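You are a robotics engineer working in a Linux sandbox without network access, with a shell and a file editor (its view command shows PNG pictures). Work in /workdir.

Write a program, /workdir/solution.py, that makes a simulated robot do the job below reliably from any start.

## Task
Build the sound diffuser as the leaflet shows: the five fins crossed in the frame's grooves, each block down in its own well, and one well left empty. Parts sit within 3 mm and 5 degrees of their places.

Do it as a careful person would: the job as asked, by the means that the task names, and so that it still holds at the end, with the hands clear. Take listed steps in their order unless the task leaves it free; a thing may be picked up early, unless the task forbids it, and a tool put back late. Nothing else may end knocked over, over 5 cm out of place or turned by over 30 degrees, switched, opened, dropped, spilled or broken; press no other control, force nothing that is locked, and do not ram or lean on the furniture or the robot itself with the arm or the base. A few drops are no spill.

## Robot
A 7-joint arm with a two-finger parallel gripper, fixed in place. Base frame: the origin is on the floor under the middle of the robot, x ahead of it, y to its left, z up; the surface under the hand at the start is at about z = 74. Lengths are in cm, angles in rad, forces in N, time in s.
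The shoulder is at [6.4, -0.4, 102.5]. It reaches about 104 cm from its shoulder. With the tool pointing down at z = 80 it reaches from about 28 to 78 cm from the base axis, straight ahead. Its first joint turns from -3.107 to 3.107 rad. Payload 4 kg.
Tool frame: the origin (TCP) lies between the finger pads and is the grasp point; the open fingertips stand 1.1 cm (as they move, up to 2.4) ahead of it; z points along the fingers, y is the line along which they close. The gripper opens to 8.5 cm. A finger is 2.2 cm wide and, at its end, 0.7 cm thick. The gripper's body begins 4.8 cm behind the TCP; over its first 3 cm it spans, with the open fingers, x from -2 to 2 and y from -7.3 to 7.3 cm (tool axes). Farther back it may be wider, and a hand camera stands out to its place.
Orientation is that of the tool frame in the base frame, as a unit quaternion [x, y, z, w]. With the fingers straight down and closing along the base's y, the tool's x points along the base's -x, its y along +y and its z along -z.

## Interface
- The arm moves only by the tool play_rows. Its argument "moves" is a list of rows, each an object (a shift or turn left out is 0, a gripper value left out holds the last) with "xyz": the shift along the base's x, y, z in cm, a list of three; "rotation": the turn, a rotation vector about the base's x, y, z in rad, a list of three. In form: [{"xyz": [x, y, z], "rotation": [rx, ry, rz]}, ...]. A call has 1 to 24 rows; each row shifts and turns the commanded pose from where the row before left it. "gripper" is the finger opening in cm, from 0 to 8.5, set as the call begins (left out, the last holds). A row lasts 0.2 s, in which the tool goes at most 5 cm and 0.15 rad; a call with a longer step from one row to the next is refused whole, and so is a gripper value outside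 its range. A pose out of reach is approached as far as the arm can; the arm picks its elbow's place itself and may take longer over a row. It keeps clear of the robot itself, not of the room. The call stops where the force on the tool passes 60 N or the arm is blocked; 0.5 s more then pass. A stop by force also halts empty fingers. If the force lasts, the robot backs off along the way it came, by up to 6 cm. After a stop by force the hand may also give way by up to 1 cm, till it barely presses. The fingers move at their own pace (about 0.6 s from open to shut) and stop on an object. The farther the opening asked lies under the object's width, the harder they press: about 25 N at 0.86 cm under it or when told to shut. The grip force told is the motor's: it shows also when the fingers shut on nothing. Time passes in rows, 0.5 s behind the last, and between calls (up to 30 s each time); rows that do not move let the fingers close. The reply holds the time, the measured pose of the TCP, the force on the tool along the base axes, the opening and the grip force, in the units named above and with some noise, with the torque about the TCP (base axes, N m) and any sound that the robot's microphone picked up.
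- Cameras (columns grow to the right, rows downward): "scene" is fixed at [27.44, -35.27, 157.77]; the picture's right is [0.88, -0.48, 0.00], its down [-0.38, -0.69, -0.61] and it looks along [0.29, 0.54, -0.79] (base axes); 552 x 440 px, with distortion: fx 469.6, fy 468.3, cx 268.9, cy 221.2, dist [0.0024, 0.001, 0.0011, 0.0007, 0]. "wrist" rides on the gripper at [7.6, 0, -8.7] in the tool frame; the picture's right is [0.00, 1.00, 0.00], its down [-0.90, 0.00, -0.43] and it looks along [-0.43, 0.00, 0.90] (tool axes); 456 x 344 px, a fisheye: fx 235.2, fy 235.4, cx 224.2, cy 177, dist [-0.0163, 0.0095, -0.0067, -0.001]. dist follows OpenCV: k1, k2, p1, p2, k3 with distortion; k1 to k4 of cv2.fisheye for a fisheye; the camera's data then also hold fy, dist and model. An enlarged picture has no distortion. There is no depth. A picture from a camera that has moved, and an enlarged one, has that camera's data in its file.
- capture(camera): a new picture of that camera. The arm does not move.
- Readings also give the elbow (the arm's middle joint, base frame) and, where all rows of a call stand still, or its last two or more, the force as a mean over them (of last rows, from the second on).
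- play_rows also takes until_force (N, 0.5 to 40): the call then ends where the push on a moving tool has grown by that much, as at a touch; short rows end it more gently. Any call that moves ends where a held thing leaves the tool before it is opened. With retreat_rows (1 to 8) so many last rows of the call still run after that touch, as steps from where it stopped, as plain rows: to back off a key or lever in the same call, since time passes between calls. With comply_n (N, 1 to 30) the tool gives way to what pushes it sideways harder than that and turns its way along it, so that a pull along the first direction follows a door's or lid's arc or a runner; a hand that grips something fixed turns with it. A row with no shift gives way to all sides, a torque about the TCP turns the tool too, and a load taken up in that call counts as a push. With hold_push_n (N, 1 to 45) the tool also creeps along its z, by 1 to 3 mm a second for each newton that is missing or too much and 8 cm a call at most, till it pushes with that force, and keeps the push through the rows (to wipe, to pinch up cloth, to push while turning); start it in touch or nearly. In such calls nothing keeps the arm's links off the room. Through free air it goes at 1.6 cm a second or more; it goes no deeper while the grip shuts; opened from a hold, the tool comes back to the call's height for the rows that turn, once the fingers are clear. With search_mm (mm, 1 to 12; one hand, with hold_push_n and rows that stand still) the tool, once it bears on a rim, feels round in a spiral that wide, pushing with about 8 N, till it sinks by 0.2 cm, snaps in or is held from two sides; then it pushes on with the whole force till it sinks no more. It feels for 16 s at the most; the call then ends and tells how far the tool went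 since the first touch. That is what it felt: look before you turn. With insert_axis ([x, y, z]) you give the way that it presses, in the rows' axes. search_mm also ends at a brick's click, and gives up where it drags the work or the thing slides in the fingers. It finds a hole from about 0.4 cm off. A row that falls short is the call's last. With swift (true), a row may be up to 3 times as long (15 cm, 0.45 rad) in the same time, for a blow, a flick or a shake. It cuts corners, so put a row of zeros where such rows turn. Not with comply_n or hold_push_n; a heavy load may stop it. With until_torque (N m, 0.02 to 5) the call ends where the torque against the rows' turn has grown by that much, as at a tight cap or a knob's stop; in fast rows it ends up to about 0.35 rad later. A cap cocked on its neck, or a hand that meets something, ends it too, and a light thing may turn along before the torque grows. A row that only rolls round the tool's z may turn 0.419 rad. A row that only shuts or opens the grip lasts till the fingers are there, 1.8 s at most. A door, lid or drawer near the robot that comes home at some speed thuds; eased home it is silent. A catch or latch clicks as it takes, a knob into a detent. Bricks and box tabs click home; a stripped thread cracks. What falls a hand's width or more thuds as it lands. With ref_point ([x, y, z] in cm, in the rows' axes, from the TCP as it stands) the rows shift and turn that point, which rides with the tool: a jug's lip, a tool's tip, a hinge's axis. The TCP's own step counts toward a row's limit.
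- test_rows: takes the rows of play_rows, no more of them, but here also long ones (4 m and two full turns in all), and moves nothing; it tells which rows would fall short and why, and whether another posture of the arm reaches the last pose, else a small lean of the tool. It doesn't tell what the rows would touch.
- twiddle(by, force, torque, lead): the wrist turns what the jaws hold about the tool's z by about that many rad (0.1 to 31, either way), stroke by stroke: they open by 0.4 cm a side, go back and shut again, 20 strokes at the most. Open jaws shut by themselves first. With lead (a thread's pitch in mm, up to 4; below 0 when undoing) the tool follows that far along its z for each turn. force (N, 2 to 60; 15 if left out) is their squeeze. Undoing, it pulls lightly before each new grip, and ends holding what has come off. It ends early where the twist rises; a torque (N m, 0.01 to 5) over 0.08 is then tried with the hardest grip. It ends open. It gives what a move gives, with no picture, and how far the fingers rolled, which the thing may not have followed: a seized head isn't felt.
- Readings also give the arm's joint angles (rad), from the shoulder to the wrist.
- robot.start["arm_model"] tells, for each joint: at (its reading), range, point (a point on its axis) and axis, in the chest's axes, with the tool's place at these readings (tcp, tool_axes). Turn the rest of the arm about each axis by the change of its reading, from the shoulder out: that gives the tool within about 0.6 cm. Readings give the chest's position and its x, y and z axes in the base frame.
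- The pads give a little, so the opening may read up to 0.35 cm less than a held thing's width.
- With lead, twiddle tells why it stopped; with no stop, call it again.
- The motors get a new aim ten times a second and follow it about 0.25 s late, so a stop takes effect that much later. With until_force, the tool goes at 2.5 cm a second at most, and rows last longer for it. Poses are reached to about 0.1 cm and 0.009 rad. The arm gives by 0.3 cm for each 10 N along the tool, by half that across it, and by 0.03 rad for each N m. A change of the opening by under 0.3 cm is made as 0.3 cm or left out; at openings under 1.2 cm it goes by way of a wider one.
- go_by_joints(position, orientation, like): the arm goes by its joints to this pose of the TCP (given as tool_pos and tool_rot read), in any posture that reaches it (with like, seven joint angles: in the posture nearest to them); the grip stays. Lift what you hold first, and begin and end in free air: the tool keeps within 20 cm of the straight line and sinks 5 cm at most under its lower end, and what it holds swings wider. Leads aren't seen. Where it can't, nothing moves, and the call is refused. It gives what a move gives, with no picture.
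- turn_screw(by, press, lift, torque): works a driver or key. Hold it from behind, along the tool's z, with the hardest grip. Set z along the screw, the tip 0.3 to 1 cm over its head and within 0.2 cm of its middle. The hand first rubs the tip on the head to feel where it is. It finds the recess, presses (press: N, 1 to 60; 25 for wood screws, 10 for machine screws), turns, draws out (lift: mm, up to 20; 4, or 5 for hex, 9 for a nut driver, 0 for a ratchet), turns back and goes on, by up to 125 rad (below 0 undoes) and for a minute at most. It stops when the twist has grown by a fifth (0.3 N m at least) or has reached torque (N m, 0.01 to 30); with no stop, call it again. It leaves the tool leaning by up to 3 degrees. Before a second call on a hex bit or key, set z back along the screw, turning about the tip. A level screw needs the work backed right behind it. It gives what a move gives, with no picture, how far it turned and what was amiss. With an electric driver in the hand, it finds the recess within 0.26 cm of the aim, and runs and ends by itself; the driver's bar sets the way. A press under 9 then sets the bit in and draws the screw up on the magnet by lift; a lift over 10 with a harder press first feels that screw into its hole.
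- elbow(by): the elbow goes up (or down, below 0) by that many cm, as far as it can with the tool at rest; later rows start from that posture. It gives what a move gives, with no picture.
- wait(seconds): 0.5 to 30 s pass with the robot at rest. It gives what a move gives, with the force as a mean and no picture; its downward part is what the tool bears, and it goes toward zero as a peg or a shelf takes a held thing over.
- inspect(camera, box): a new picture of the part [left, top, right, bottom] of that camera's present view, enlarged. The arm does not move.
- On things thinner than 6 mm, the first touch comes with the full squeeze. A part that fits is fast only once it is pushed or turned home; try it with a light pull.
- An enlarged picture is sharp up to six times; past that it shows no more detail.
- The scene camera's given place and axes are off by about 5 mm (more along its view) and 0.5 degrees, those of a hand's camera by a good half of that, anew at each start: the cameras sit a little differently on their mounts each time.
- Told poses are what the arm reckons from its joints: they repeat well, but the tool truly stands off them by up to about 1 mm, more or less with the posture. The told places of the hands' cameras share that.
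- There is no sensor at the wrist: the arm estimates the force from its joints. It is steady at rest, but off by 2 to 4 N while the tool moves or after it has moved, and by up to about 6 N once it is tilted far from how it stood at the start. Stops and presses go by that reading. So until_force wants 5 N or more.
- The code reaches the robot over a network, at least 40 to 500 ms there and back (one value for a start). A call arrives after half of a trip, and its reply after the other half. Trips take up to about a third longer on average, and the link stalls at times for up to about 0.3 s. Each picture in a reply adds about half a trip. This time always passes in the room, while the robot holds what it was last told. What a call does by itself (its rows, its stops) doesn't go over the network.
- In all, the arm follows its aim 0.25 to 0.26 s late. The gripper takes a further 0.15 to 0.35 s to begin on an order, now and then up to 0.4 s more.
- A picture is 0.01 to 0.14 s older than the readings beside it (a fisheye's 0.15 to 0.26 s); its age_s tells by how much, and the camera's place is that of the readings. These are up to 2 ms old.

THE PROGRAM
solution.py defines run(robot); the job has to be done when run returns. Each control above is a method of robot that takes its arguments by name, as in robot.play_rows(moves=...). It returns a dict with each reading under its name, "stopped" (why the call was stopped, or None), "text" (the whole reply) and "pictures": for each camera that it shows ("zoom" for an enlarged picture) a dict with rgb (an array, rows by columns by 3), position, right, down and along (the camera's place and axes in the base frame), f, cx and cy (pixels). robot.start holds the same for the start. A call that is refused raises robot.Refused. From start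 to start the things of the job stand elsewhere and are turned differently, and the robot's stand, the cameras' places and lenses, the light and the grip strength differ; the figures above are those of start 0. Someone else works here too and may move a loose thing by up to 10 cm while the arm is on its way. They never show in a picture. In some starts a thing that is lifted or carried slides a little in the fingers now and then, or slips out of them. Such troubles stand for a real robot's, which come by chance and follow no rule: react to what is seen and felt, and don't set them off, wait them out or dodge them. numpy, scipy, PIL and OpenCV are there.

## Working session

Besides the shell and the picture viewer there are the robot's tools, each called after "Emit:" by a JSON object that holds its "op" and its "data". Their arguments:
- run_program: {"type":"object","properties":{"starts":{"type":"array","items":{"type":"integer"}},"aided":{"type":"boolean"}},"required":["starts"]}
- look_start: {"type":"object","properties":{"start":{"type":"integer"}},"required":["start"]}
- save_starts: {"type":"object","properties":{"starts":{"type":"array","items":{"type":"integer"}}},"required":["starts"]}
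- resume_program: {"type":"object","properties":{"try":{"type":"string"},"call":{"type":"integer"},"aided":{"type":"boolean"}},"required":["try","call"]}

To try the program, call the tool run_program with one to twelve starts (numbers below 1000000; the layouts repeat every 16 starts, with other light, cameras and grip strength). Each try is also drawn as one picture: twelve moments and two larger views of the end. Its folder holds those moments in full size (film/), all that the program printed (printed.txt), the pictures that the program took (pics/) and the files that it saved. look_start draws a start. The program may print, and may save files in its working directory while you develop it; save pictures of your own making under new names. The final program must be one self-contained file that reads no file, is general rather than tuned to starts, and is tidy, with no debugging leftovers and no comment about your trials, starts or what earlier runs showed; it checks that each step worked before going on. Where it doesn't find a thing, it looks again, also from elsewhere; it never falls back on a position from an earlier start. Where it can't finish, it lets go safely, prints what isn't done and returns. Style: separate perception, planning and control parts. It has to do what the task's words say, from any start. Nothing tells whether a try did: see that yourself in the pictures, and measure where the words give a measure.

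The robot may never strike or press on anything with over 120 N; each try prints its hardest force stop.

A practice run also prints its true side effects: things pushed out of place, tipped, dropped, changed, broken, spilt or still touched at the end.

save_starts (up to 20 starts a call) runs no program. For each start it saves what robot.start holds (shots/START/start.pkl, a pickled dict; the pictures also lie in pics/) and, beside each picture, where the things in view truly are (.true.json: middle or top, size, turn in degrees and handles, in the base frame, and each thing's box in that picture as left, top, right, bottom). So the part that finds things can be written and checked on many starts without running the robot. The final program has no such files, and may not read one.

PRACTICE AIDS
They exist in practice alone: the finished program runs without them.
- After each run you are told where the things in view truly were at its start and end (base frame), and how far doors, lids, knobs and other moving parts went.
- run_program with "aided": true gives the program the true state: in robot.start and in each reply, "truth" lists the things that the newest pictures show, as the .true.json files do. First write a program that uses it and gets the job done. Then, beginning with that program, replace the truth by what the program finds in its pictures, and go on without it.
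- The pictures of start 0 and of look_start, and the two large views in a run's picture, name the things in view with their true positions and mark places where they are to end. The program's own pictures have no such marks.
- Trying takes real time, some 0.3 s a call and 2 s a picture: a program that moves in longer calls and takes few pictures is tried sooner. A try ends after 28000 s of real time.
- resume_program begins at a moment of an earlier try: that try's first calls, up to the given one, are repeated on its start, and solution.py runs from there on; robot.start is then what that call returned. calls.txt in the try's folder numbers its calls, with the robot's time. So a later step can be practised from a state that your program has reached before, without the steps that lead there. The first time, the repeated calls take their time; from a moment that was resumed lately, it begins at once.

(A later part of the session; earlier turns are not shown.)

```bash
cd /workdir; cat src/p4a_find.py src/p4b_parts.py
```

```text
# ======================================================================================================
# Perception: colours, the frame and the leaflet
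# ======================================================================================================

def ramp(value, low, high):
    return np.clip((value - low) / (high - low), 0, 1).astype(np.float32)


def tints(rgb):
    """Red over green and green over blue, as logarithms."""
    log = np.log(rgb + 6)
    return log[..., 0] - log[..., 1], log[..., 1] - log[..., 2]


def find_frame(view):
    """Looks for a ring of wood with grey on both sides, and refines it by its edges. Its x points outward."""
    cell, middle = 0.4, RIM_HEIGHT / 2
    plane = lattice(np.arange(20, 100, cell), np.arange(-70, 70, cell), [TABLE_HEIGHT + BOARD_THICKNESS + middle])[:, :, 0]
    warmth, seen = view.read(sum(tints(cv2.GaussianBlur(view.rgb, (0, 0), 0.8))), plane), view.sees(plane)
    wood = np.percentile(warmth[seen], 75)
    woody = np.where(seen, ramp(np.abs(warmth - wood), 0.45, 0.15), 0.5).astype(np.float32)
    patch, guesses = lattice(*[np.arange(-48, 49) * cell] * 2, [0])[:, :, 0], []
    for yaw in np.radians(np.arange(-90, 90, 5)):
        out = (np.abs(patch @ turn(yaw * Z))[..., :2] - OUTSIDE).max(-1)
        rim, within, beyond = (cv2.filter2D(woody, -1, mask / np.float32(mask.sum()))
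                               for mask in ((-1.2 < out) & (out < 0), out < -3, (2 < out) & (out < 5)))
        merit = rim - 0.6 * within - 0.6 * beyond
        guesses.append((merit.max(), pose(plane.reshape(-1, 3)[merit.argmax()] + middle * Z, turn(yaw * Z))))
    guess = max(guesses, key=lambda entry: entry[0])[1]
    return place_frame(view, guess, 1)


def place_frame(view, guess, rings, blockers=()):
    """The frame by its edges, tried from a grid of places around a guess."""
    offsets = lattice(*[0.8 * np.arange(-rings, rings + 1)] * 2, [0]).reshape(-1, 3)
    return best_fit(FRAME, [view], [shifted(guess, by) for by in offsets], [1, 1, 0.3, 1e-4, 1e-4, 0.05], 0.8,
                    blockers)


class Palette:
    """Tells the kit's colours in one camera's pictures, from the way it shows the grey board and the table."""

    def __init__(self, views, frame):
        spots = lattice(np.arange(-33, 16, 1.5), np.arange(-30, 31, 1.5), [-RIM_HEIGHT]).reshape(-1, 3)
        on_board = (BOARD.distance(spots - 0.1 * Z) < 0) & (FRAME.hull.distance(spots) > 3)
        self.board_spots = carry(frame, spots[on_board])
        board = self._typical(views, self.board_spots)
        self.balance = board.mean() / board
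        self.table_tint = tints(self.balance * self._typical(views, carry(frame, spots[BOARD.distance(spots) > 3])))

    @staticmethod
    def _typical(views, spots):
        colours = np.concatenate([view.read(view.rgb, spots)[view.sees(spots)] for view in views])
        return np.median(colours / colours.mean(1, keepdims=True), axis=0) * np.median(colours)

    def balanced(self, view):
        return cv2.GaussianBlur(view.rgb, (0, 0), 0.9) * self.balance

    def mark(self, view):
        """Gives the view a map of likeness for each colour."""
        rgb = self.balanced(view)
        red, yellow = tints(rgb)
        table_red, table_yellow = self.table_tint
        rust = red - yellow * table_red / table_yellow
        warm, vivid = ramp(rust, 0.05, 0.11) * ramp(red, 0.1, 0.2), (red + 0.5 * yellow) / (table_red + 0.5 * table_yellow)
        pale = ramp(rust, 0.12, 0.06) * ramp(yellow, 0.1, 0.2) * ramp(red, -0.05, 0.03)
        view.likeness = {"teal": ramp(red, -0.1, -0.25),
                         "orange": warm * ramp(vivid, 1.35, 1.75),
                         "brown": warm * ramp(vivid, 2.0, 1.6) * ramp(yellow, 0.04, 0.12) * ramp(rust, 0.4, 0.3),
                         "cream": pale * ramp(cv2.GaussianBlur(rust, (0, 0), 1.2), -0.012, -0.035),
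                         "pale": pale,
                         "table": ramp(np.abs(rust), 0.07, 0.04) * ramp(vivid, 0.5, 0.75)}
        seen = view.sees(self.board_spots)
        level = rgb.mean(2)
        usual = np.median(view.read(level, self.board_spots)[seen]) if seen.sum() > 20 else np.median(level)
        dark = ramp(level / usual, 0.55, 0.4)
        wide = cv2.dilate(cv2.erode(dark, np.ones((33, 33))), np.ones((45, 45)))
        dull = ramp(np.abs(rust), 0.2, 0.1) * ramp(np.ptp(rgb, axis=2) / usual, 0.5, 0.35)
        view.likeness["dim"] = cv2.dilate(dark * dull, np.ones((3, 3)))
        view.likeness["dark"] = view.likeness["dim"] * (1 - wide)       # only the slender ones of the dim things
        return view


def find_leaflet(views, frame):
    """The white sheet that leans behind the frame, told by its border and by its dark drawing from above."""
    def border(box, margin):
        flat = Box(box.pose, (box.half + margin) * [1, 1, 0])
        count = np.linspace(-1, 1, 12)[:, None]
        return carry(flat.pose, np.concatenate([(count * a + side * b) * flat.half
                                                for a, b in ((X, Y), (Y, X)) for side in (-1, 1)]))

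    paper, drawing = LEAFLET.boxes
    light = np.concatenate([border(paper, -0.8), border(drawing, 0.7)])
    dark = np.concatenate([border(paper, 1.2), border(drawing, -0.9)])
    feet = lattice(np.arange(12, 32), np.arange(-15, 16), [-RIM_HEIGHT - 0.5]).reshape(-1, 3)
    layers, guesses = [np.log(cv2.GaussianBlur(view.rgb, (0, 0), 1.5).min(2) + 6) for view in views], []
    for yaw, slope in itertools.product(np.radians(np.arange(-30, 31, 5)), np.radians([53, 60, 67])):
        sheet = pose(rotation=turn((yaw - np.pi / 2) * Z) @ turn(slope * X)) @ pose(paper.half * Y)
        one, other = (carry(frame, feet[:, None] + carry(sheet, points)) for points in (light, dark))
        merit = sum((np.clip(view.read(layer, one) - view.read(layer, other), -0.8, 0.8) * view.read(view.clear, other)).mean(1)
                    for view, layer in zip(views, layers))
        guesses.append((merit.max(), frame @ shifted(sheet, feet[merit.argmax()])))
    guess = max(guesses, key=lambda entry: entry[0])[1]
    return fit_pose(LEAFLET, views, guess, [1, 0.3, 0.5, 0.06, 0.05, 0.005], 1.2, finest=0.12)


def read_plan(view, palette, leaflet):
    """The block for each well (row, column) by the leaflet's drawing from above; None if that is not legible."""
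    drawing = LEAFLET.boxes[1]
    wells = list(itertools.product(range(ROWS), range(COLUMNS)))
    cells = np.array([[-middles(COLUMNS)[column], middles(ROWS)[row], 0] for row, column in wells])
    spots = cells[:, None] + lattice(*[[-0.7, 0, 0.7]] * 2, [0]).reshape(-1, 3)
    spots = carry(leaflet @ drawing.pose, spots * drawing.half[0] / OUTSIDE[1])
    seen = np.column_stack(tints(view.read(palette.balanced(view), spots).mean(1)))
    names = [colour for colour in BLOCK_LENGTH for _ in range(STOCK[colour])] + ["empty"]
    misfit = np.linalg.norm(seen[:, None] - [PRINTED_TINTS[name] for name in names], axis=2)
    chosen = linear_sum_assignment(misfit)[1]
    if not view.sees(spots.reshape(-1, 3)).all() or (misfit[range(len(wells)), chosen] > misfit.min(1) + 0.03).any():
        return None
    return {well: names[n] for well, n in zip(wells, chosen) if names[n] != "empty"}


# ======================================================================================================
# Perception: the loose parts
# ======================================================================================================

@dataclass(eq=False)
class Part:
    kind: str
    pose: np.ndarray
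    score: float = 1.0

    @property
    def shape(self):
        return SHAPES[self.kind]

    @property
    def box(self):
        return self.shape.hull.moved(self.pose)


class Volume:
    """The space over the table in small cubes, with how much all views agree that a cube has each colour."""

    CELL = 0.6
    LOW, HIGH = np.array([-37, -42, 0.3 - RIM_HEIGHT - BOARD_THICKNESS]), np.array([32, 62, 12])

    def __init__(self, views, frame, known):
        self.frame = frame
        self.points = carry(frame, lattice(*[np.arange(a, b, self.CELL) for a, b in zip(self.LOW, self.HIGH)])).astype(np.float32)
        names = [*BLOCK_LENGTH, "dark"]
        total = 0
        for view in views:
            layers = np.dstack([view.likeness[name] for name in names])
            layers = np.dstack([layers, 1 - layers.max(2), np.ones_like(view.clear)]) * view.clear[..., None]
            column, row = np.clip(view.project(self.points) + 0.5, 0, view.size - 1).astype(int).transpose(3, 0, 1, 2)
            total = total + layers[row, column]
        plain, count = total[..., -2], np.where(total[..., -1] > 2.5, total[..., -1], np.inf)
        self.colour = {name: np.clip((total[..., n] - plain) / count, 0, 1) for n, name in enumerate(names)}
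        for box in known:
            self.forget(box.grown(0.5))

    def forget(self, box, names=None):
        near = tuple(slice(max(0, a), max(0, b + 1)) for a, b in zip(*np.sort(self._index(box.corners()), 0)[[0, -1]]))
        outside = box.distance(self.points[near]) > 0
        for name in names or self.colour:
            self.colour[name][near] *= outside

    def _index(self, points):
        return np.round((carry(inverse(self.frame), points) - self.LOW) / self.CELL).astype(int)

    def sample(self, name, points):
        values = ndimage.map_coordinates(self.colour[name], self._index(points).reshape(-1, 3).T, order=0, mode="nearest")
        return values.reshape(points.shape[:-1])


BLOCK_TURNS = np.array([turn(2 * np.pi * n / count * Z) @ turn(np.radians(tilt) * Y) @ turn(spin * np.pi / 8 * Z)
                        for tilt, count, share in ((0, 1, 1), (18, 8, 1), (45, 12, 1), (70, 16, 1), (90, 24, 0.5))
                        for n in range(int(count * share)) for spin in range(4)])


def block_guesses(volume, colour, around, count=6):
    """Unlike poses near a point in which a block fills cubes of its colour and leaves none just outside."""
    box = SHAPES[colour].hull
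    inner, outer = box.grown(-0.5).skin(1.5), box.grown(0.8).skin(2.4)
    merits, places = [], around + lattice(*[np.arange(-2, 3) * 0.9] * 3).reshape(-1, 3)
    for rotation in BLOCK_TURNS:
        filled, spilt = (volume.sample(colour, places[:, None] + points @ rotation.T).mean(1) for points in (inner, outer))
        merits.append(filled - spilt)
    guesses = []
    for n in np.argsort(-np.max(merits, 1)):
        guess = pose(places[merits[n].argmax()], BLOCK_TURNS[n])
        if all(np.abs(guess[:3, :3].T @ other[:3, :3]).max(1).min() < 0.93 or abs(guess[:3, 2] @ other[:3, 2]) < 0.9
               for other in guesses):
            guesses.append(guess)
        if len(guesses) == count:
            break
    return guesses


def credit(block, volume, others):
    """How surely a block is there, by its edges and by the colour that fills its room: about 1 or more if sure."""
    core = block.box.grown(-0.5)
    filled = volume.sample(block.kind, core.skin(1.0)).mean()
    return 0.0 if gaps([core], others)[0] < -0.3 else block.score / 0.37 * min(1.0, filled / 0.35)


def fit_block(volume, colour, views, around, blockers):
    """The block of a colour that suits the views best near a point."""
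    shape, spread = SHAPES[colour], [1, 1, 1, 0.2, 0.2, 0.2]
    fit = best_fit(shape, views, block_guesses(volume, colour, around), spread, 1.2, blockers)
    guesses = [fit.pose @ pose(by * Z) for by in (0, -1.2, 1.2)]
    if colour == "cream":       # nearly a cube
        guesses += [fit.pose @ spun(axis * np.pi / 2) for axis in (X, Y)]
    if fit.score < 0.5:
        foot = carry(fit.pose, shape.hull.corners())[:, 2].min() - (volume.frame[2, 3] - RIM_HEIGHT)
        guesses += [shifted(fit.pose, by - foot * Z) @ spun(spin * Z) for by in (0 * X, X, Y, -X, -Y) for spin in (0, 0.8)]
    fit = best_fit(shape, views, guesses, spread, 0.8, blockers)
    return Part(colour, fit.pose, fit.score if fit.count > 25 else 0.0)


def find_blocks(volume, views, wanted, known):
    """Up to so many blocks of each colour, and which of them are in doubt; known are the boxes of other things."""
    found, in_doubt = [], []
    for colour in ("teal", "orange", "brown", "cream"):
        core, ring = (ndimage.uniform_filter(volume.colour[colour], size) for size in (5, 15))
        promise, left, doubtful = core - ring, wanted[colour], []
        while left and len(doubtful) < 6 and promise.max() > 0.08:
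            around, blockers = volume.points.reshape(-1, 3)[promise.argmax()], known + [part.box for part in found]
            part = fit_block(volume, colour, views, around, blockers)
            promise[np.linalg.norm(volume.points - around, axis=-1) < 3.0] = 0
            if credit(part, volume, blockers) > 1:
                promise[part.box.distance(volume.points) < 1.5] = 0
                found.append(part)
                left -= 1
            else:
                doubtful.append(part)
        for _ in range(min(left, len(doubtful))):
            credits = [credit(part, volume, known + [other.box for other in found]) for part in doubtful]
            if max(credits) > 0.6:
                found.append(doubtful[np.argmax(credits)])
                in_doubt.append(found[-1])
    return found, in_doubt


def longest_bar(points, random):
    """The middle and the direction of the straight bar, as long as a fin at most, that holds most of the points."""
    def members(middle, direction):
        along = (points - middle) @ direction
        return (np.abs(along) < 9.5) & (((points - middle) ** 2).sum(1) - along ** 2 < 1.5 ** 2)

    tree, bars = cKDTree(points), []
    for first in random.choice(points, 200):
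        second = points[random.choice(tree.query_ball_point(first, 12.0))]
        bars.append(((first + second) / 2, unit(second - first + 1e-3)))
    middle, direction = max(bars, key=lambda bar: members(*bar).sum())
    for _ in range(4):
        inside = np.vstack([middle, points[members(middle, direction)]])
        direction = np.linalg.svd(inside - inside.mean(0), full_matrices=False)[2][0]
        middle = inside.mean(0) + direction * np.percentile((inside - inside.mean(0)) @ direction, [2, 98]).mean()
    return middle, direction


def notch_contrast(fin, views, blockers):
    """How much the places of a fin's notches differ from the face beside them."""
    notches, side = NOTCHES[fin.kind]
    spots = carry(fin.pose, lattice(notches, [0], [0.8 * side]).reshape(-1, 3))
    lines, contrasts = spots[:, None] + np.outer([-0.8, -0.15, 0, 0.15, 0.8], fin.pose[:3, 0]), [0.0]
    for view in views:
        facing = np.abs(unit(spots - view.eye) @ fin.pose[:3, :3])
        level = np.log(view.read(view.rgb, lines).mean(-1) + 10)
        seen = view.sees(spots, blockers) & (facing[:, 1] > np.maximum(0.35, facing[:, 0]))
        lighter, darker = (values[:, 1:4].max(1) - values[:, [0, 4]].max(1) for values in (level, -level))
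        contrasts += list(np.maximum(lighter, darker)[seen])
    return np.mean(contrasts)


def darkness(fin, views, blockers):
    """The share of a fin's room that the views show dark."""
    core = fin.box.grown(-0.15).skin(1.0)
    return np.concatenate([[0.0], *(view.read(view.likeness["dim"], core)[view.sees(core, blockers)] for view in views)]).mean()


def fit_fin(kinds, views, bar, blockers):
    """The fin that suits the views best along a bar. Its notches tell which way up it is."""
    def merit(fin):
        looks = 0.2 * min(notch_contrast(fin, views, blockers), 0.5) + 0.35 * darkness(fin, views, blockers)
        return (fin.score + looks - 0.62) * FIN_LENGTH[fin.kind]

    def best(guesses, reach):
        spread = [1, 0.7, 0.7, 0.3, 0.06, 0.06]
        fits = [(kind, fit_pose(SHAPES[kind], views, guess, spread, reach, blockers, finest=0.08)) for kind, guess in guesses]
        return max((Part(kind, fit.pose, fit.score) for kind, fit in fits), key=merit)

    def slid(fin, kinds, shifts):
        return [(kind, fin.pose @ nudge([by, 0, 0, flip, 0, 0])) for kind in kinds for by in shifts for flip in (0, np.pi)]

    fin = best([(kind, bar @ spun(roll * np.pi / 4 * X)) for kind in kinds for roll in range(8)], 0.9)
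    if fin.score < 0.25:
        return fin
    fin = best(slid(fin, kinds, (0, -2.2, 2.2, -PITCH, PITCH)), 0.9)
    return best(slid(fin, [fin.kind], np.arange(-2, 3) * 0.5), 0.5)


def over_frame(part, frame):
    return bool((np.abs(carry(inverse(frame), part.pose[:3, 3])[:2]) < OUTSIDE).all())


def is_free(fin, others):
    """Whether a fin lies outside the other things, but for the places where it crosses them."""
    core = fin.box.grown(-0.15).skin(0.8)
    return np.mean(np.min([box.distance(core) for box in others], 0) < 0.05) < 0.2


def fin_credit(fin, views, frame, others):
    """How surely a fin is there, by its edges, its notches and its darkness: about 1 or more if sure."""
    rests = gaps([fin.box], others + [box.moved(frame) for box in (TABLE, BOARD, FLOOR)])[0] < 1.2
    notches, dark = min(notch_contrast(fin, views, others), 0.5), ramp(darkness(fin, views, others), 0.35, 0.7)
    note("      cand", fin.kind, fin.pose[:3, 3], round(fin.score, 2), "dark", round(darkness(fin, views, others), 2), "notch", round(notches, 2), rests, is_free(fin, others))
    return (fin.score + 0.25 * notches) / 0.5 * dark if rests and is_free(fin, others) else 0.0


def unexplained(view, known):
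    """A map that is 0 along the edges of known boxes and on the hand."""
    fresh = view.clear.copy()
    for corners in (box.corners() for box in known):
        edges = [np.linspace(corners[a], corners[a | b], 8) for a in range(8) for b in (1, 2, 4) if not a & b]
        cv2.polylines(fresh, view.project(np.array(edges)).round().astype(np.int32), False, 0, 2)
    return fresh


def bars_in_frame(views, frame, known):
    """Poses in and on the frame, whose floor is as dark as a fin, with two stray edges that run a fin's height apart."""
    cell, guesses, bars = np.array([0.2, 0.2, 0.65]), [], []
    grid = lattice(*map(np.arange, (-14, -16, -2.4), (14, 16, 3), cell))
    space, patch = carry(frame, grid), lattice(*[np.arange(-34, 35) * cell[0]] * 2, [0])[:, :, 0]
    free = (np.abs(grid[..., :2]) < OUTSIDE).all(-1) & (np.min([box.distance(space) for box in known], 0) > 0.05)
    slopes = np.array([np.stack(np.gradient(view.read(np.log(cv2.GaussianBlur(view.rgb.mean(2), (0, 0), 0.7) + 15), space),
                                            axis=(0, 1)), -1)
                       * view.read(unexplained(view, known + [CAVITY.moved(frame)]), space)[..., None]
                       for view in views if view.sees(carry(frame, FRAME.hull.corners())).mean() > 0.6])
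    for yaw in np.radians(np.arange(0, 180, 3)) if len(slopes) else ():
        along, across = np.moveaxis(np.abs(slopes @ np.float32(turn(yaw * Z)[:2, :2])), -1, 0)
        line = (np.abs(patch @ turn(yaw * Z))[..., :2] < [FIN_LENGTH["short"] / 2, 0.25]).all(-1)
        edges = cv2.filter2D(ramp(across - 2 * along, 0, 0.08).mean(0), -1, line / np.float32(line.sum()))
        for rotation in (turn(yaw * Z) @ turn(roll * X) for roll in np.radians([0, 60, 90, 120])):
            to_edge = np.round(rotation[:, 2] * DEPTH / 2 / cell)
            merit = ndimage.shift(edges, to_edge, order=0) * ndimage.shift(edges, -to_edge, order=0) * free
            guesses.append((merit.max(), frame @ pose(grid.reshape(-1, 3)[merit.argmax()], rotation)))
    for _, bar in sorted(guesses, key=lambda guess: -guess[0]):
        if is_free(Part("short", bar), known) and all(
                np.hypot(*(inverse(other) @ bar)[1:3, 3]) > 1 or abs(bar[:3, 0] @ other[:3, 0]) < 0.99 for other in bars):
            bars.append(bar)
    return bars[:10]


def find_fins(volume, views, wanted, known):
    """Up to so many fins of each kind, standing, lying or leaning: first as dark bars, then by edges in the frame."""
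    def fit(bar):
        others = known + [part.box for part in found]
        fin = fit_fin([kind for kind in left if left[kind]], views, bar, others)
        return fin, fin_credit(fin, views, volume.frame, others)

    found, doubtful, left, random = [], [], dict(wanted), np.random.default_rng(0)
    points = volume.points[volume.colour["dark"] > 0.55].astype(float)
    for _ in range(sum(wanted.values()) + 7):
        if len(points) < 40 or not any(left.values()):
            break
        middle, direction = longest_bar(points, random)
        across = unit(np.cross(Z, direction))
        bar = pose(middle, np.column_stack([direction, across, np.cross(direction, across)]))
        fin, sureness = fit(bar)
        if sureness > 1 and not over_frame(fin, volume.frame):
            found.append(fin)
            left[fin.kind] -= 1
        else:
            doubtful.append((fin, sureness))
        taken = Box(fin.pose if sureness > 0.75 else bar, FIN_LENGTH[fin.kind] / 2 * X)
        points = points[taken.distance(points) > 2.4]
    if any(left.values()):
        doubtful += map(fit, bars_in_frame(views, volume.frame, known + [part.box for part in found]))
    for fin, sureness in sorted(doubtful, key=lambda entry: -entry[1]):
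        if sureness > 0.75 and left[fin.kind] and all(gaps([fin.box], [other.box])[0] > -0.2 for other in found):
            found.append(fin)
            left[fin.kind] -= 1
    return [at_rest(fin, views, volume.frame, known + [other.box for other in found if other is not fin]) for fin in found]


def find_clutter(volume, parts):
    """Columns over each large coloured heap that is no part of the kit."""
    heap = np.maximum.reduce([volume.colour[colour] for colour in ("teal", "orange", "brown")]) > 0.6
    for part in parts:
        heap[heap] = part.box.distance(volume.points[heap]) > 1.5
    labels = ndimage.label(ndimage.binary_opening(heap, iterations=2))[0]
    heap &= (np.bincount(labels.ravel())[labels] * volume.CELL ** 3 > 200) & (labels > 0)
    tops = {}
    for x, y, z in np.argwhere(heap):
        tops[x // 5, y // 5] = max(z, tops.get((x // 5, y // 5), 0))
    return [Box.between(volume.LOW + volume.CELL * np.array([5 * x, 5 * y, 0]),
                        volume.LOW + volume.CELL * np.array([5 * x + 4, 5 * y + 4, z])).moved(volume.frame)
            for (x, y), z in tops.items()]


def find_bare_spots(views, frame):
    """Places on the near side of the board where all views show nothing but table."""
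    spots = lattice(np.arange(-32, -21, 3), np.arange(-33, 34, 3), [-RIM_HEIGHT - BOARD_THICKNESS]).reshape(-1, 3)
    patches = carry(frame, spots[:, None] + lattice(*[[-4, -2, 0, 2, 4]] * 2, [0]).reshape(-1, 3))
    bare = sum(view.read(view.likeness["table"] * view.clear, patches) for view in views)
    seen = sum(view.read(view.clear, patches) for view in views)
    return carry(frame, spots[(bare > 0.5 * seen).mean(1) > 0.9])


def has_gone(part, views, blockers):
    """Whether views that should show a part plainly have next to none of its edges."""
    fit = fit_pose(part.shape, views, part.pose, [0.2, 0.2, 0.2, 0.02, 0.02, 0.02], 0.5, blockers, finest=0.08)
    note("      there?", part.kind, round(fit.score, 2), round(part.score, 2), fit.count, fit.values[:3])
    return fit.count > 30 and fit.score < min(0.28, 0.55 * part.score)


def fit_seated(slot, views, frame, blockers, finest=0.03):
    """The part that sits in a slot as the views have it, or None."""
    spread = [0.15, 0.15, 0.3, 0.02, 0.02, 0.02]
    fit = fit_pose(SHAPES[slot.kind], views, frame @ slot.nominal(), spread, 0.4, blockers, finest=finest)
    part = Part(slot.kind, fit.pose, fit.score)
    note("    sits", slot, fit.values[:3], fit.values[3:] * 1000, round(fit.score, 2), fit.count, len(views))
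    return part if fit.score > 0.33 and misplacement(part, slot, frame) < 0.4 else None


def levelled(part):
    """The part turned so that its most nearly level face is level."""
    axis = max((side * axis for axis in part.pose[:3, :3].T for side in (-1, 1)), key=lambda axis: axis[2])
    return replace(part, pose=pose(part.pose[:3, 3], turn(swing(axis, Z)) @ part.pose[:3, :3]))


def ground_gap(part, frame):
    """How far a part is over the board, the table or the frame's rim, whichever of those under it is nearest."""
    corners = carry(inverse(frame), part.box.corners())
    off_board = (np.abs(corners[:, :2]) - BOARD.half[:2]).max(1)
    floors = [-RIM_HEIGHT] * int(off_board.min() < 1) + [-RIM_HEIGHT - BOARD_THICKNESS] * int(off_board.max() > -1)
    floors += [0, -DEPTH] * over_frame(part, frame)
    return min(corners[:, 2].min() - np.array(floors), key=abs)


def settled(part, frame):
    """The part with small errors taken out: it rests flat where it nearly does, and not under the ground."""
    level = levelled(part)
    flat = apart(level.pose, part.pose)[1] < 0.09 and np.abs(level.box.corners() - part.box.corners())[:, 2].max() < 0.3
    part = level if flat else part
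    gap = ground_gap(part, frame)
    return replace(part, pose=shifted(part.pose, -gap * Z)) if gap < (0.45 if flat else -0.3) else part


def at_rest(fin, views, frame, blockers):
    """The fin standing or lying squarely on the ground, if that suits the views about as well as its free pose."""
    level = levelled(fin)
    guess = shifted(level.pose, -ground_gap(level, frame) * Z)
    if np.dot(apart(guess, fin.pose), [1, 2]) > 1.1:
        return fin
    fit = fit_pose(fin.shape, views, guess, [0.5, 0.5, 1e-3, 1e-4, 1e-4, 0.05], 0.5, blockers, pose(guess[:3, 3]), 0.08)
    note("      rest", round(fin.score, 2), round(fit.score, 2), np.array(apart(guess, fin.pose)))
    return Part(fin.kind, fit.pose, fit.score) if fit.score > fin.score - 0.035 else fin


def align_on_frame(wrist, scene, guess, frame, blockers):
    """The frame as a wrist view has it, and as a scene view has it (None if that is in doubt).

    The scene view is moved to agree with the wrist view, so that both can be used together.
    """
    blockers = [box.grown(0.15) for box in blockers]
    near = fit_pose(FRAME, [wrist], guess, [0.1, 0.1, 0.1, 0.003, 0.003, 0.005], 0.4, blockers)
    if near.score < 0.55:
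        near = best_fit(FRAME, [wrist], [near.pose, place_frame(wrist, guess, 1, blockers).pose],
                        [0.1, 0.1, 0.1, 0.003, 0.003, 0.005], 0.4, blockers, finest=0.03)
    far = best_fit(FRAME, [scene], [frame, near.pose], [0.1, 0.1, 0.03, 0.001, 0.001, 0.004], 0.25, blockers, finest=0.03)
    note("      frame", near.values[:3], near.values[3:] * 1000, round(near.score, 2), near.count, "scene", (inverse(frame) @ far.pose)[:3, 3], round(far.score, 2), far.count)
    if near.score < 0.35:
        raise Trouble("the frame is not to be seen")
    scene.realign(far.pose, near.pose)
    return near.pose, far.pose if far.score > 0.58 and far.count > 60 else None


def fit_held(load, tool, views, blockers, finest):
    """The held part in the views. Between flat pads it can only have slid and turned in their plane."""
    pads, spread = tool @ pose(1.2 * Z), [0.3, 0.08, 0.3, 0.005, 0.04, 0.005]

    def slid(place, across, along=(0,), pitch=(0,)):
        return [pads @ nudge([x, 0, z, 0, angle, 0]) @ inverse(pads) @ place
                for x, z, angle in itertools.product(across, along, pitch)]

    fit = fit_pose(load.shape, views, tool @ load.pose, spread, 0.5, blockers, pads, finest)
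    if fit.score < 0.5:
        guesses = slid(tool @ load.pose, (-1, 0, 1), (-0.4, 0.4, 1.2), (-0.3, -0.12, 0, 0.12, 0.3))
        fit = best_fit(load.shape, views, [fit.pose] + guesses, spread, 0.7, blockers, pads, finest)
    guesses = lengthwise(fit.pose) if load.kind in FIN_LENGTH else slid(fit.pose, [0], (-0.5, 0, 0.5))
    return best_fit(load.shape, views, guesses, spread, 0.25, blockers, pads, finest)


def lengthwise(place):
    """Poses along a fin's length: only its few short edges tell them apart, so each has to be tried."""
    return [place @ pose(by * X) for by in np.arange(-4, 5) * 0.2]


def fit_unmoved(load, tool, views, earlier, blockers):
    """A held fin on the view that it has not moved in the fingers, so that earlier views count too."""
    firm = np.array([0.3, 0.05, 0.02, 0.004, 0.002, 0.004])
    fit = best_fit(load.shape, views + earlier, lengthwise(tool @ load.pose), firm, 0.2, blockers, finest=0.03)
    return fit_pose(load.shape, views, fit.pose, firm * [0.01, 1, 0.1, 1, 0.1, 1], 0.1, blockers)
```

```bash
cd /workdir; cat src/p5_planning.py
```

```text
# ======================================================================================================
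# Planning: reach, routes and viewpoints
# ======================================================================================================

DOWN = np.diag([1.0, -1.0, -1.0])
LONGEST_SPAN = 72.2             # from the shoulder to the wrist


@dataclass
class Room:
    """What is known to stand on the table."""
    frame: np.ndarray
    leaflet: np.ndarray = None
    loose: list = field(default_factory=list)
    placed: dict = field(default_factory=dict)      # the part in each slot that is done
    clips: list = field(default_factory=list)
    clutter: list = field(default_factory=list)     # boxes that are only known roughly
    bare_spots: list = field(default_factory=list)

    def home(self):
        return home_pose(bearing(self.frame[:3, 3]))

    def track(self, frame):
        """Follows the frame, with what is in it, where the board has slid."""
        slide = pose(frame[:3, 3] * [1, 1, 0] + self.frame[:3, 3] * Z, turn(heading(frame[:3, 0]) * Z)) @ inverse(self.frame)
        self.frame = slide @ self.frame
        self.placed = {slot: replace(part, pose=slide @ part.pose) for slot, part in self.placed.items()}

    def parts(self, but=None):
        return [part.box for part in [*self.loose, *self.placed.values()] if part is not but]

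    def walls(self):
        return [box.moved(self.frame) for box in WALLS]

    def solids(self, but=None):
        leaflet = [] if self.leaflet is None else [LEAFLET.hull.grown(0.5).moved(self.leaflet)]
        level = [box.moved(self.frame) for box in (TABLE, BOARD, FLOOR)]
        return level + self.walls() + leaflet + self.clips + self.parts(but)


def hand_rotation(fingers, yaw):
    """The hand with its fingers along a direction, and its camera toward yaw once it is swung upright."""
    return turn(swing(-Z, unit(fingers))) @ turn(yaw * Z) @ DOWN


def hand_yaw(tool):
    return heading(turn(swing(tool[:3, 2], -Z)) @ tool[:3, 0])


def wrist(tool):
    return tool[:3, 3] - HAND_LENGTH * tool[:3, 2]


def bearing(point):
    return heading(point - SHOULDER)


def strain(tool, slack=0.0):
    """How awkward a pose is for the arm with its elbow up: 0 at ease, infinite out of reach."""
    span = np.linalg.norm(wrist(tool) - SHOULDER)
    if not 29 < span <= LONGEST_SPAN:
        return np.inf
    along = (wrist(tool) - SHOULDER) / span
    side = unit(np.cross(Z, along))
    droop = np.arccos((FOREARM ** 2 + span ** 2 - UPPER_ARM ** 2) / (2 * FOREARM * span))
    forearm = turn(droop * side) @ along
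    kink = swing(forearm, tool[:3, 2])
    bend = np.linalg.norm(kink)
    hinge = kink / bend if bend > 0.5 else turn(kink) @ side        # a nearly straight wrist may hinge any way
    twist, roll = np.arccos(np.clip([hinge @ side, -hinge @ tool[:3, 1]], -1, 1))
    if twist > 1.9 + 5 * slack or bend > 1.88 + slack or roll > 2.8 + slack:
        return np.inf
    return float(ramp(span, 69, 75) + ramp(twist, 0.8, 3) + 2 * ramp(bend, 0.7, 0.4) + ramp(roll, 2.0, 3.5))


def drawn_in(tool):
    """The pose, moved toward the base as far as the arm's length demands."""
    out = wrist(tool) - SHOULDER
    level = np.sqrt(max((LONGEST_SPAN - 0.01) ** 2 - out[2] ** 2, 0))
    return shifted(tool, -max(0, np.hypot(*out[:2]) - level) * unit(out * [1, 1, 0]))


def steps(start, end, length, angle):
    """Poses from start to end; the hand turns the way round that keeps the last joint off its stops."""
    bearings = [bearing(wrist(tool)) for tool in (start, end)]
    yaw = hand_yaw(start)
    roll = wrap(hand_yaw(end) - bearings[1]) - wrap(yaw - bearings[0]) + wrap(bearings[1] - bearings[0])
    ends = [swing(-Z, tool[:3, 2]) for tool in (start, end)]
    way, tilt = end[:3, 3] - start[:3, 3], ends[1] - ends[0]
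    count = int(np.ceil(max(np.linalg.norm(way) / length, (abs(roll) + np.linalg.norm(tilt)) / angle, 1)))
    return [pose(start[:3, 3] + share * way, turn(ends[0] + share * tilt) @ turn((yaw + share * roll) * Z) @ DOWN)
            for share in np.arange(1, count + 1) / count]


def home_pose(azimuth):
    return pose(SHOULDER + [44 * np.cos(azimuth), 44 * np.sin(azimuth), 2], hand_rotation(-Z, azimuth))


def low_route(start, end, boxes, solids, clutter, bearable):
    """The lowest way up, across and down on which the boxes keep clear, as three lists of poses; or None."""
    def column(tool, height):
        top = shifted(tool, max(0, height - tool[2, 3]) * Z)
        return [tool, *map(drawn_in, steps(tool, top, 2.0, 1.0))]

    at_ends = np.minimum(gaps(boxes, solids, [start, end]) - 0.1, 0.25)
    inside = home_pose(bearing((start[:3, 3] + end[:3, 3]) / 2))
    for stops, height in itertools.product(([], [inside]), min(start[2, 3], end[2, 3]) + np.arange(0, 32, 2)):
        up, down = column(start, height), column(end, height)[::-1]
        corners = [up[-1], *(shifted(stop, (height - stop[2, 3]) * Z) for stop in stops), down[0]]
        across = [drawn_in(tool) for a, b in zip(corners, corners[1:]) for tool in steps(a, b, 2.5, 0.13)]
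        if (gaps(boxes, solids + clutter, [up[-1], *across], 1.5).min() > 1.4
                and gaps(boxes, solids, up).min() > at_ends[0] and gaps(boxes, solids, down).min() > at_ends[1]
                and all(strain(tool, 0.14) < bearable for tool in across + down)):
            return [up[1:], across, down[1:]]
    return None


def plan_route(start, end, boxes, room, but=None):
    """The legs of a clear route for the boxes of the hand and its load, if need be by way of home; or None."""
    solids = room.solids(but)
    for bearable, corners in itertools.product((1.5, 9), ([start, end], [start, room.home(), end])):
        routes = [low_route(a, b, boxes, solids, room.clutter, bearable) for a, b in zip(corners, corners[1:])]
        if all(routes):
            return sum(routes, [])
    return None


def plan_view(eye, target, yaw, room):
    """A hand pose that looks at the target from about the eye, with the camera as near to yaw as may be."""
    inward, options = unit((SHOULDER - eye) * [1, 1, 0] + 15 * Z), []
    for back, steeper, roll in itertools.product(range(-4, 25, 4), (0, 0.35, 0.7), np.radians(np.arange(-180, 180, 20))):
        place = eye + back * inward
        rotation = hand_rotation((target - place) * [1 - steeper, 1 - steeper, 1], yaw + roll) @ turn(0.14 * Y)
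        tool = pose(place - rotation @ CAMERA_ON_HAND[:3, 3], rotation)
        if strain(tool) < 0.7:
            options.append((strain(tool) + 0.4 * abs(roll) + 0.08 * abs(back) + steeper, tool))
    for _, tool in sorted(options, key=lambda option: option[0]):
        if gaps(hand_boxes(FULL_OPENING), room.solids() + room.clutter, [tool])[0] > 2:
            return tool
    return None


# ======================================================================================================
# Planning: grasps and moves
# ======================================================================================================

@dataclass(frozen=True)
class Slot:
    """A place in the frame: the n-th fin of a kind, or the well (row, column) of a block."""
    kind: str
    index: tuple

    def nominal(self):
        if self.kind == "long":
            return pose([middles(ROWS - 1)[self.index[0]], 0, -DEPTH / 2], turn(np.pi / 2 * Z))
        if self.kind == "short":
            return pose([0, middles(COLUMNS - 1)[self.index[0]], -DEPTH / 2])
        return pose([middles(ROWS)[self.index[0]], middles(COLUMNS)[self.index[1]], BLOCK_LENGTH[self.kind] / 2 - DEPTH])

    def __str__(self):
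        return f"{self.kind} {'fin' if self.kind in FIN_LENGTH else 'block'} {self.index}"


def slots_in_order(plan):
    fins = [Slot(kind, (n,)) for kind in FIN_LENGTH for n in range(STOCK[kind])]
    return fins + [Slot(colour, well) for colour in BLOCK_LENGTH for well in sorted(plan) if plan[well] == colour]


def symmetries(kind, flips):
    """The turns that leave a part looking the same, with or without those that turn a block end over end."""
    if kind in FIN_LENGTH:
        return [pose(), spun(np.pi * Z)]
    return [spun(flip * np.pi * X) @ spun(n * np.pi / 2 * Z) for flip in range(1 + flips) for n in range(4)]


def misplacement(part, slot, frame):
    """How far the farthest corner of a part is from where it belongs in the slot."""
    corners, goal = part.shape.hull.corners(), frame @ slot.nominal()
    return min(np.linalg.norm(carry(part.pose @ same, corners) - carry(goal, corners), axis=1).max()
               for same in symmetries(part.kind, True))


@dataclass
class Grasp:
    tool: np.ndarray            # the hand's pose as seen from the part
    width: float                # of the part between the pads
    cost: float
    margin: float = 0.15        # the least gap that the hand may keep to other things
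    square: bool = True         # whether the pads lie flat on the part, so that its pose in the hand is known

    @staticmethod
    def by_tip(tip, rotation, width, *rest):
        return Grasp(pose(tip - fingertip(width) * rotation[:, 2], rotation), width, *rest)


def upright_grasps(kind):
    """Blocks are held near their top, fins by their faces over their upper edge."""
    if kind in BLOCK_LENGTH:
        return [Grasp.by_tip([0.8 * np.sin(pitch), 0, BLOCK_LENGTH[kind] / 2 - depth], turn(-pitch * Y) @ DOWN, BLOCK_WIDTH,
                             0.8 * abs(pitch) + 0.35 * abs(depth - 2.8))
                for pitch in np.radians(np.arange(-90, 91, 7.5)) for depth in (1.2, 1.6, 2.1, 2.7, 3.3)]
    return [Grasp.by_tip([along, 0, DEPTH / 2 - depth], turn(-pitch * Y) @ DOWN, FIN_THICKNESS,
                         1.5 * abs(pitch) + 0.2 * abs(along) + 2.1 - depth)
            for depth in (2.1, 1.7, 1.1) for pitch in np.radians([0, -10, 10, -20, 20, -30, 30, -40, 40])
            for along in np.arange(-13, 14) * 0.45]


def edge_grasps(fin, closing, square):
    """Grasps from above over a fin's long edges, closing along a line in its own axes, fingertips beside its underside."""
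    half, down = fin.shape.hull.half, np.cross(X, closing)
    down, grasps = down * np.sign(-down @ fin.pose[2, :3] + 1e-9), []
    for way, pitch, along, under in itertools.product((-1, 1), np.radians([0, -15, 15, -30, 30]),
                                                      np.arange(-4, 5) * half[0] / 6, (-0.3, 0.1, 0.35, 0.6)):
        rotation = np.column_stack([np.cross(way * closing, down), way * closing, down]) @ turn(pitch * Y)
        tip = along * X + (np.abs(down) @ half + under - 1.1 * abs(np.sin(pitch))) * down
        cost = 0.2 * abs(along) + 7 * abs(pitch) + 0.6 - under + 3 * (under < 0)
        grasps.append(Grasp.by_tip(tip, rotation, 2 * np.abs(closing) @ half, cost, -0.2, square))
    return grasps


def square_grasps(fin):
    """The grasps that suit a fin as it is: standing either way up, or lying about flat."""
    if lean(fin.pose[:3, 1]) < 0.15:
        return [grasp for grasp in edge_grasps(fin, Z, True) if grasp.cost < 3.5]
    flip = spun(np.pi * X * (fin.pose[2, 2] < 0))
    return [replace(grasp, tool=flip @ grasp.tool) for grasp in upright_grasps(fin.kind)[::2]]


@dataclass
class Move:
    """One carry of a part from where it is to a slot or to a resting place."""
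    part: Part
    grasp: Grasp
    origin: np.ndarray          # the part's present pose, in the one of its like turns that the grasp refers to
    goal: np.ndarray
    opening: float              # of the fingers as they come down
    cost: float
    slot: Slot = None

    def stand_off(self):
        return drawn_in(self.origin @ self.grasp.tool @ pose(-5 * Z))


def backed_off(tool, by):
    """Where the hand goes after letting go: up, or back if one finger is under the part."""
    return tool @ pose(-by * Z) if abs(tool[2, 1]) > 0.5 else shifted(tool, by * Z)


def tool_costs(tools, grasp, opening, ways, room, part):
    """The cost of each hand pose: its strain, and how near things come as the hand leaves it by the given ways."""
    def awkward(tool):
        worst = strain(tool) if tool[2, 2] < 0.1 else np.inf
        if np.isfinite(worst):
            worst = max(worst, strain(shifted(tool, 1.5 * Z)), strain(drawn_in(shifted(tool, 12 * Z)), 0.1) - 0.5)
        return worst + 0.5 * lean(tool[:3, 2]) ** 2

    costs = np.array([awkward(tool) for tool in tools])
    fit = np.flatnonzero(np.isfinite(costs))
    if len(fit):
        swept = [tools[n] for n in fit] + [way(tools[n]) for way in ways for n in fit]
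        hard, soft = (gaps(hand_boxes(opening), things, swept, 1.0).reshape(-1, len(fit)).min(0)
                      for things in (room.solids(part), room.clutter))
        costs[fit] += np.where(hard < grasp.margin, np.inf, 2 * np.maximum(0.6 - hard, 0)) + 0.7 * np.maximum(0.5 - soft, 0)
    return costs


PICKING = [lambda tool: tool @ pose(-2.5 * Z), lambda tool: tool @ pose(-5 * Z), lambda tool: shifted(tool, 2.5 * Z)]
LEAVING = [lambda tool: backed_off(tool, 2.5), lambda tool: backed_off(tool, 5)]


def has_routes(move, hover, room):
    """Whether the hand can get to the part, and with it to a height over the goal."""
    grasp = move.grasp
    loaded = hand_boxes(grasp.width) + [move.part.shape.hull.moved(inverse(grasp.tool))]
    lifted, over = (drawn_in(shifted(place @ grasp.tool, by * Z)) for place, by in ((move.origin, 2), (move.goal, hover)))
    return bool(plan_route(room.home(), move.stand_off(), hand_boxes(move.opening), room)
                and plan_route(lifted, over, loaded, room, move.part))


def best_pick(part, grasp, room):
    """The cheapest way to close on a part in a grasp: its cost, the part's like pose for it, and the opening."""
    origins = [part.pose @ same for same in symmetries(part.kind, True)]
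    tools, openings = [origin @ grasp.tool for origin in origins], grasp.width + np.array([1.0, 1.8])
    free = gaps(hand_boxes(grasp.width), room.solids(part), tools, 0.5) >= grasp.margin
    picks = np.full((2, len(tools)), np.inf)
    for n, extra in enumerate((0.4, 0.0)):
        picks[n, free] = extra + tool_costs(np.array(tools)[free], grasp, openings[n], PICKING, room, part)
        free = np.isfinite(picks[n])
    wide, origin = np.unravel_index(picks.argmin(), picks.shape)
    return picks.min(), origins[origin], openings[wide]


def plan_move(part, grasps, goals, hover, room, goal_cost=lambda goal, tool: 0.0):
    """The cheapest carry of a part in one of the grasps to one of the goals, or None."""
    moves = []
    for grasp in sorted(grasps, key=lambda grasp: grasp.cost):
        bound = sorted(move.cost for move in moves)[2] if len(moves) > 2 else np.inf
        if grasp.cost >= bound:
            break
        pick, origin, opening = best_pick(part, grasp, room)
        if grasp.cost + pick >= bound:
            continue
        puts = np.array([goal_cost(goal, goal @ grasp.tool) for goal in goals], float)
        fit = np.flatnonzero(np.isfinite(puts))
        puts[fit] += tool_costs([goals[n] @ grasp.tool for n in fit], grasp, grasp.width + 0.8, LEAVING, room, part)
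        if np.isfinite(puts.min()):
            moves.append(Move(part, grasp, origin, goals[puts.argmin()], opening, grasp.cost + pick + puts.min()))
    moves.sort(key=lambda move: move.cost)
    return next((move for move in moves[:5] if has_routes(move, hover, room)), None)


def plan_insertion(part, slot, room):
    """A carry straight into the slot, with the wrist camera in sight of the edge that goes in first."""
    def sight(goal, tool):
        if lean(tool[:3, 2]) > 0.72:
            return np.inf
        if part.kind in FIN_LENGTH:
            return 0.0
        eye = carry(shifted(tool, 3 * Z), CAMERA_ON_HAND[:3, 3])
        foot = carry(shifted(goal, 3 * Z), part.shape.hull.half * [1, 0, -1])
        if unit(eye - foot) @ goal[:3, 0] < 0.13:
            return np.inf
        return 0.5 * any(other.box.hides(eye, foot) for other in room.placed.values())

    goals = [room.frame @ slot.nominal() @ same for same in symmetries(part.kind, False)]
    move = plan_move(part, upright_grasps(part.kind), goals, DEPTH + hover_height(slot, room), room, sight)
    return move and replace(move, slot=slot)


def resting_spots(part, room):
    """A few bare spots, well apart, where the arm is at ease."""
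    def remoteness(spot):
        return abs(np.hypot(*(spot - SHOULDER)[:2]) - 46) + 0.15 * np.linalg.norm(spot - room.frame[:3, 3])

    things, spots = room.parts() + room.clutter + [BOARD.grown(-3.0 * (X + Y)).moved(room.frame)], []
    for spot in sorted(room.bare_spots, key=remoteness):
        if (np.hypot(*(spot - SHOULDER)[:2]) > 27 and all(np.linalg.norm(spot - other) > 8 for other in spots)
                and all(box.distance(spot) > max(7, part.shape.hull.half[0] + 3) for box in things)):
            spots.append(spot)
    return spots[:4]


def poses_at_spots(part, rotation, room, lift=0.0):
    """For each resting spot, a list of poses that differ from the rotation by turns about the vertical."""
    height = np.abs(rotation[2]) @ part.shape.hull.half + lift
    return [[pose(spot + height * Z, turn(yaw * Z) @ rotation) for yaw in np.radians(np.arange(0, 360, 30))]
            for spot in resting_spots(part, room)]


def standing_poses(part, room):
    return poses_at_spots(part, np.eye(3), room)


def lying_poses(block, room):
    """A list of poses for each resting spot and each line that the block may lie along."""
    return [[pose(spot + BLOCK_WIDTH / 2 * Z, turn((bearing(spot) + yaw + flip) * Z) @ turn(side * np.pi / 2 * Y))
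             for flip in (0, np.pi) for side in (-1, 1)]
            for spot in resting_spots(block, room) for yaw in np.radians([90, 0, 45, 135])]


def perches(fin, blocks, room):
    """Poses of a fin laid flat on a tall block, upper edge toward the robot, where the hand can take it by its faces."""
    for block in sorted(blocks, key=lambda block: apart(block.pose, room.frame)[0]):
        top = block.pose[:3, 3] + (BLOCK_LENGTH[block.kind] + FIN_THICKNESS) / 2 * Z
        for yaw in bearing(top) + np.radians([0, -30, 30, -60, 60, -90, 90]):
            perch = pose(top, turn((yaw - np.pi / 2) * Z) @ turn(np.pi / 2 * X))
            if lean(block.pose[:3, 2]) < 0.02 and gaps([fin.shape.hull.grown(X + Z).moved(perch)], room.parts(block))[0] > 0.3:
                yield [perch @ same for same in symmetries(fin.kind, False)]


def plan_parking(part, grasps, places, room, helps=lambda part, room: True):
    """A carry to the first of the places (lists of poses) that can be reached and after which things are better."""
    for goals in places:
        move = plan_move(part, grasps, goals, 2, room)
        if move:
            rested = Part(part.kind, move.goal)
            if helps(rested, replace(room, loose=[rested] + [other for other in room.loose if other is not part])):
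                return move
    return None


def plan_scoop(fin, room):
    """A carry that takes a fin as it lies, however askew, and lets it sink flat on a resting spot."""
    grasps, rotation = edge_grasps(fin, unit(np.cross(Z, fin.pose[:3, 0])) @ fin.pose[:3, :3], False), fin.pose[:3, :3]
    if fin.pose[2, 2] < -0.95:          # it stands on its head, and is let go leaning so that it lies down
        grasps, rotation = [replace(grasp, square=False) for grasp in square_grasps(fin)], turn(0.8 * np.pi * X)
    return plan_parking(fin, grasps, poses_at_spots(fin, rotation, room, 0.7), room)


def plan_clearing(part, room):
    """A carry that takes a part out of the way."""
    grasps = upright_grasps(part.kind)
    move = plan_parking(part, grasps, standing_poses(part, room), room)
    return move or (plan_scoop(part, room) if part.kind in FIN_LENGTH
                    else plan_parking(part, grasps, lying_poses(part, room), room))


def plan_block_regrasp(block, slot, room):
    """A carry that stands a block where it can be taken for its slot, or lays it where it can be stood up."""
    def can_insert(block, room):
        return plan_insertion(block, slot, room)

    def stand_up(block, room):
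        return plan_parking(block, grasps, standing_poses(block, room), room, can_insert)

    grasps = upright_grasps(block.kind)
    return stand_up(block, room) or plan_parking(block, grasps, lying_poses(block, room), room,
                                                 lambda *after: can_insert(*after) or stand_up(*after))


def plan_fin_regrasp(fin, slot, room):
    """A carry that lays a fin on a tall block, or one that prepares for that by moving such a block or the fin."""
    def perch_on(blocks, room):
        return plan_parking(fin, grasps, perches(fin, blocks, room), room,
                            lambda perched, after: plan_insertion(perched, slot, after))

    takeable = (grasp for grasp in sorted(square_grasps(fin), key=lambda grasp: grasp.cost)
                if np.isfinite(best_pick(fin, grasp, room)[0]))
    grasps, tall = list(itertools.islice(takeable, 60)), [part for part in room.loose if part.kind in ("teal", "brown")]
    move = grasps and perch_on(tall, room)
    if not move and fin.pose[2, 3] > room.frame[2, 3] - RIM_HEIGHT - 0.3:       # not yet flat on the table
        move = plan_scoop(fin, room)
    for block in tall if grasps else ():
        move = move or plan_parking(block, upright_grasps(block.kind), standing_poses(block, room), room,
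                                    lambda stood, after: perch_on([stood], after))
    return move or None


def plan_rest(part, tool, width, room):
    """A resting place for a part that is in the hand already."""
    grasp = Grasp(inverse(part.pose) @ tool, width, 0.0, -0.15)
    for goals in standing_poses(part, room) + poses_at_spots(part, part.pose[:3, :3], room, 0.3):
        costs = tool_costs([goal @ grasp.tool for goal in goals], grasp, width + 0.8, LEAVING, room, None)
        if np.isfinite(costs.min()):
            return goals[costs.argmin()]
    raise Trouble("found no resting place for the part")


def plan_next(slot, room):
    """The next carry toward filling a slot: straight in, by a resting place, or of a part that is in the way."""
    def cheapest(moves):
        return min(filter(None, moves), key=lambda move: move.cost, default=None)

    column = SHAPES[slot.kind].hull.grown(3 * Z + 0.2).moved(room.frame @ slot.nominal())
    in_the_way = [part for part in room.loose if gaps([column], [part.box])[0] < 0]
    parts = [part for part in in_the_way if part.kind == slot.kind] or [part for part in room.loose if part.kind == slot.kind]
    if not parts:
        raise Trouble(f"found no part for the {slot}")
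    regrasp = plan_fin_regrasp if slot.kind in FIN_LENGTH else plan_block_regrasp
    move = (cheapest(plan_clearing(part, room) for part in in_the_way if part not in parts)
            or cheapest(plan_insertion(part, slot, room) for part in parts)
            or cheapest(regrasp(part, slot, room) for part in parts))
    nearness = {other: gaps([part.box for part in parts], [other.box], horizon=4.0)[0] for other in room.loose}
    for other in sorted(nearness, key=nearness.get):
        if not move and other not in parts and nearness[other] < 4.0:
            move = plan_clearing(other, room)
    if not move:
        raise Trouble(f"found no way to take the part for the {slot}")
    return move


def centred(held, grasp):
    """A part's pose in the hand once the pads have closed on it, which centres it and turns its faces to theirs."""
    normal = held[:3, :3] @ grasp.tool[:3, 1]
    return pose(held[:3, 3] * [1, 0, 1], turn(swing(normal, Y)) @ held[:3, :3])


def hover_height(slot, room):
    """How far over the rim a part must be to clear the blocks around its slot."""
    around = SHAPES[slot.kind].hull.moved(room.frame @ slot.nominal())
    tops = [part.box.corners()[:, 2].max() for part in room.placed.values() if gaps([around], [part.box])[0] < 2]
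    return max(tops + [room.frame[2, 3]]) - room.frame[2, 3] + 1.0


def play_offset(slot, room):
    """How far the middle of a slot lies off its nominal place, given how the fins sit within their play."""
    def offset(kind, n):
        fin = Slot(kind, (n,))
        if fin not in room.placed:
            return np.zeros(3)
        return np.clip((inverse(room.frame) @ room.placed[fin].pose - fin.nominal())[:3, 3], -0.12, 0.12)

    if slot.kind == "long":
        return np.zeros(3)
    if slot.kind == "short":
        offsets = np.array([np.zeros(3), offset("long", 0), offset("long", 1)])
        return np.array([offsets[1:, 0].mean(), (offsets[:, 1].min() + offsets[:, 1].max()) / 2, 0])
    row, column = slot.index
    return ((offset("long", row - 1) + offset("long", row)) * X + (offset("short", column - 1) + offset("short", column)) * Y) / 2


def tight_passes(kind, attempt):
    """The spans of depth over which a part is swayed so that it finds its gaps: at the rim, and where fins cross."""
    if kind in BLOCK_LENGTH:
        return [(-0.3, 0.7)] if attempt else []
    return [(-0.3, 0.7), (1.0, 2.0)] if kind == "short" else [(-0.3, 0.7)]
```

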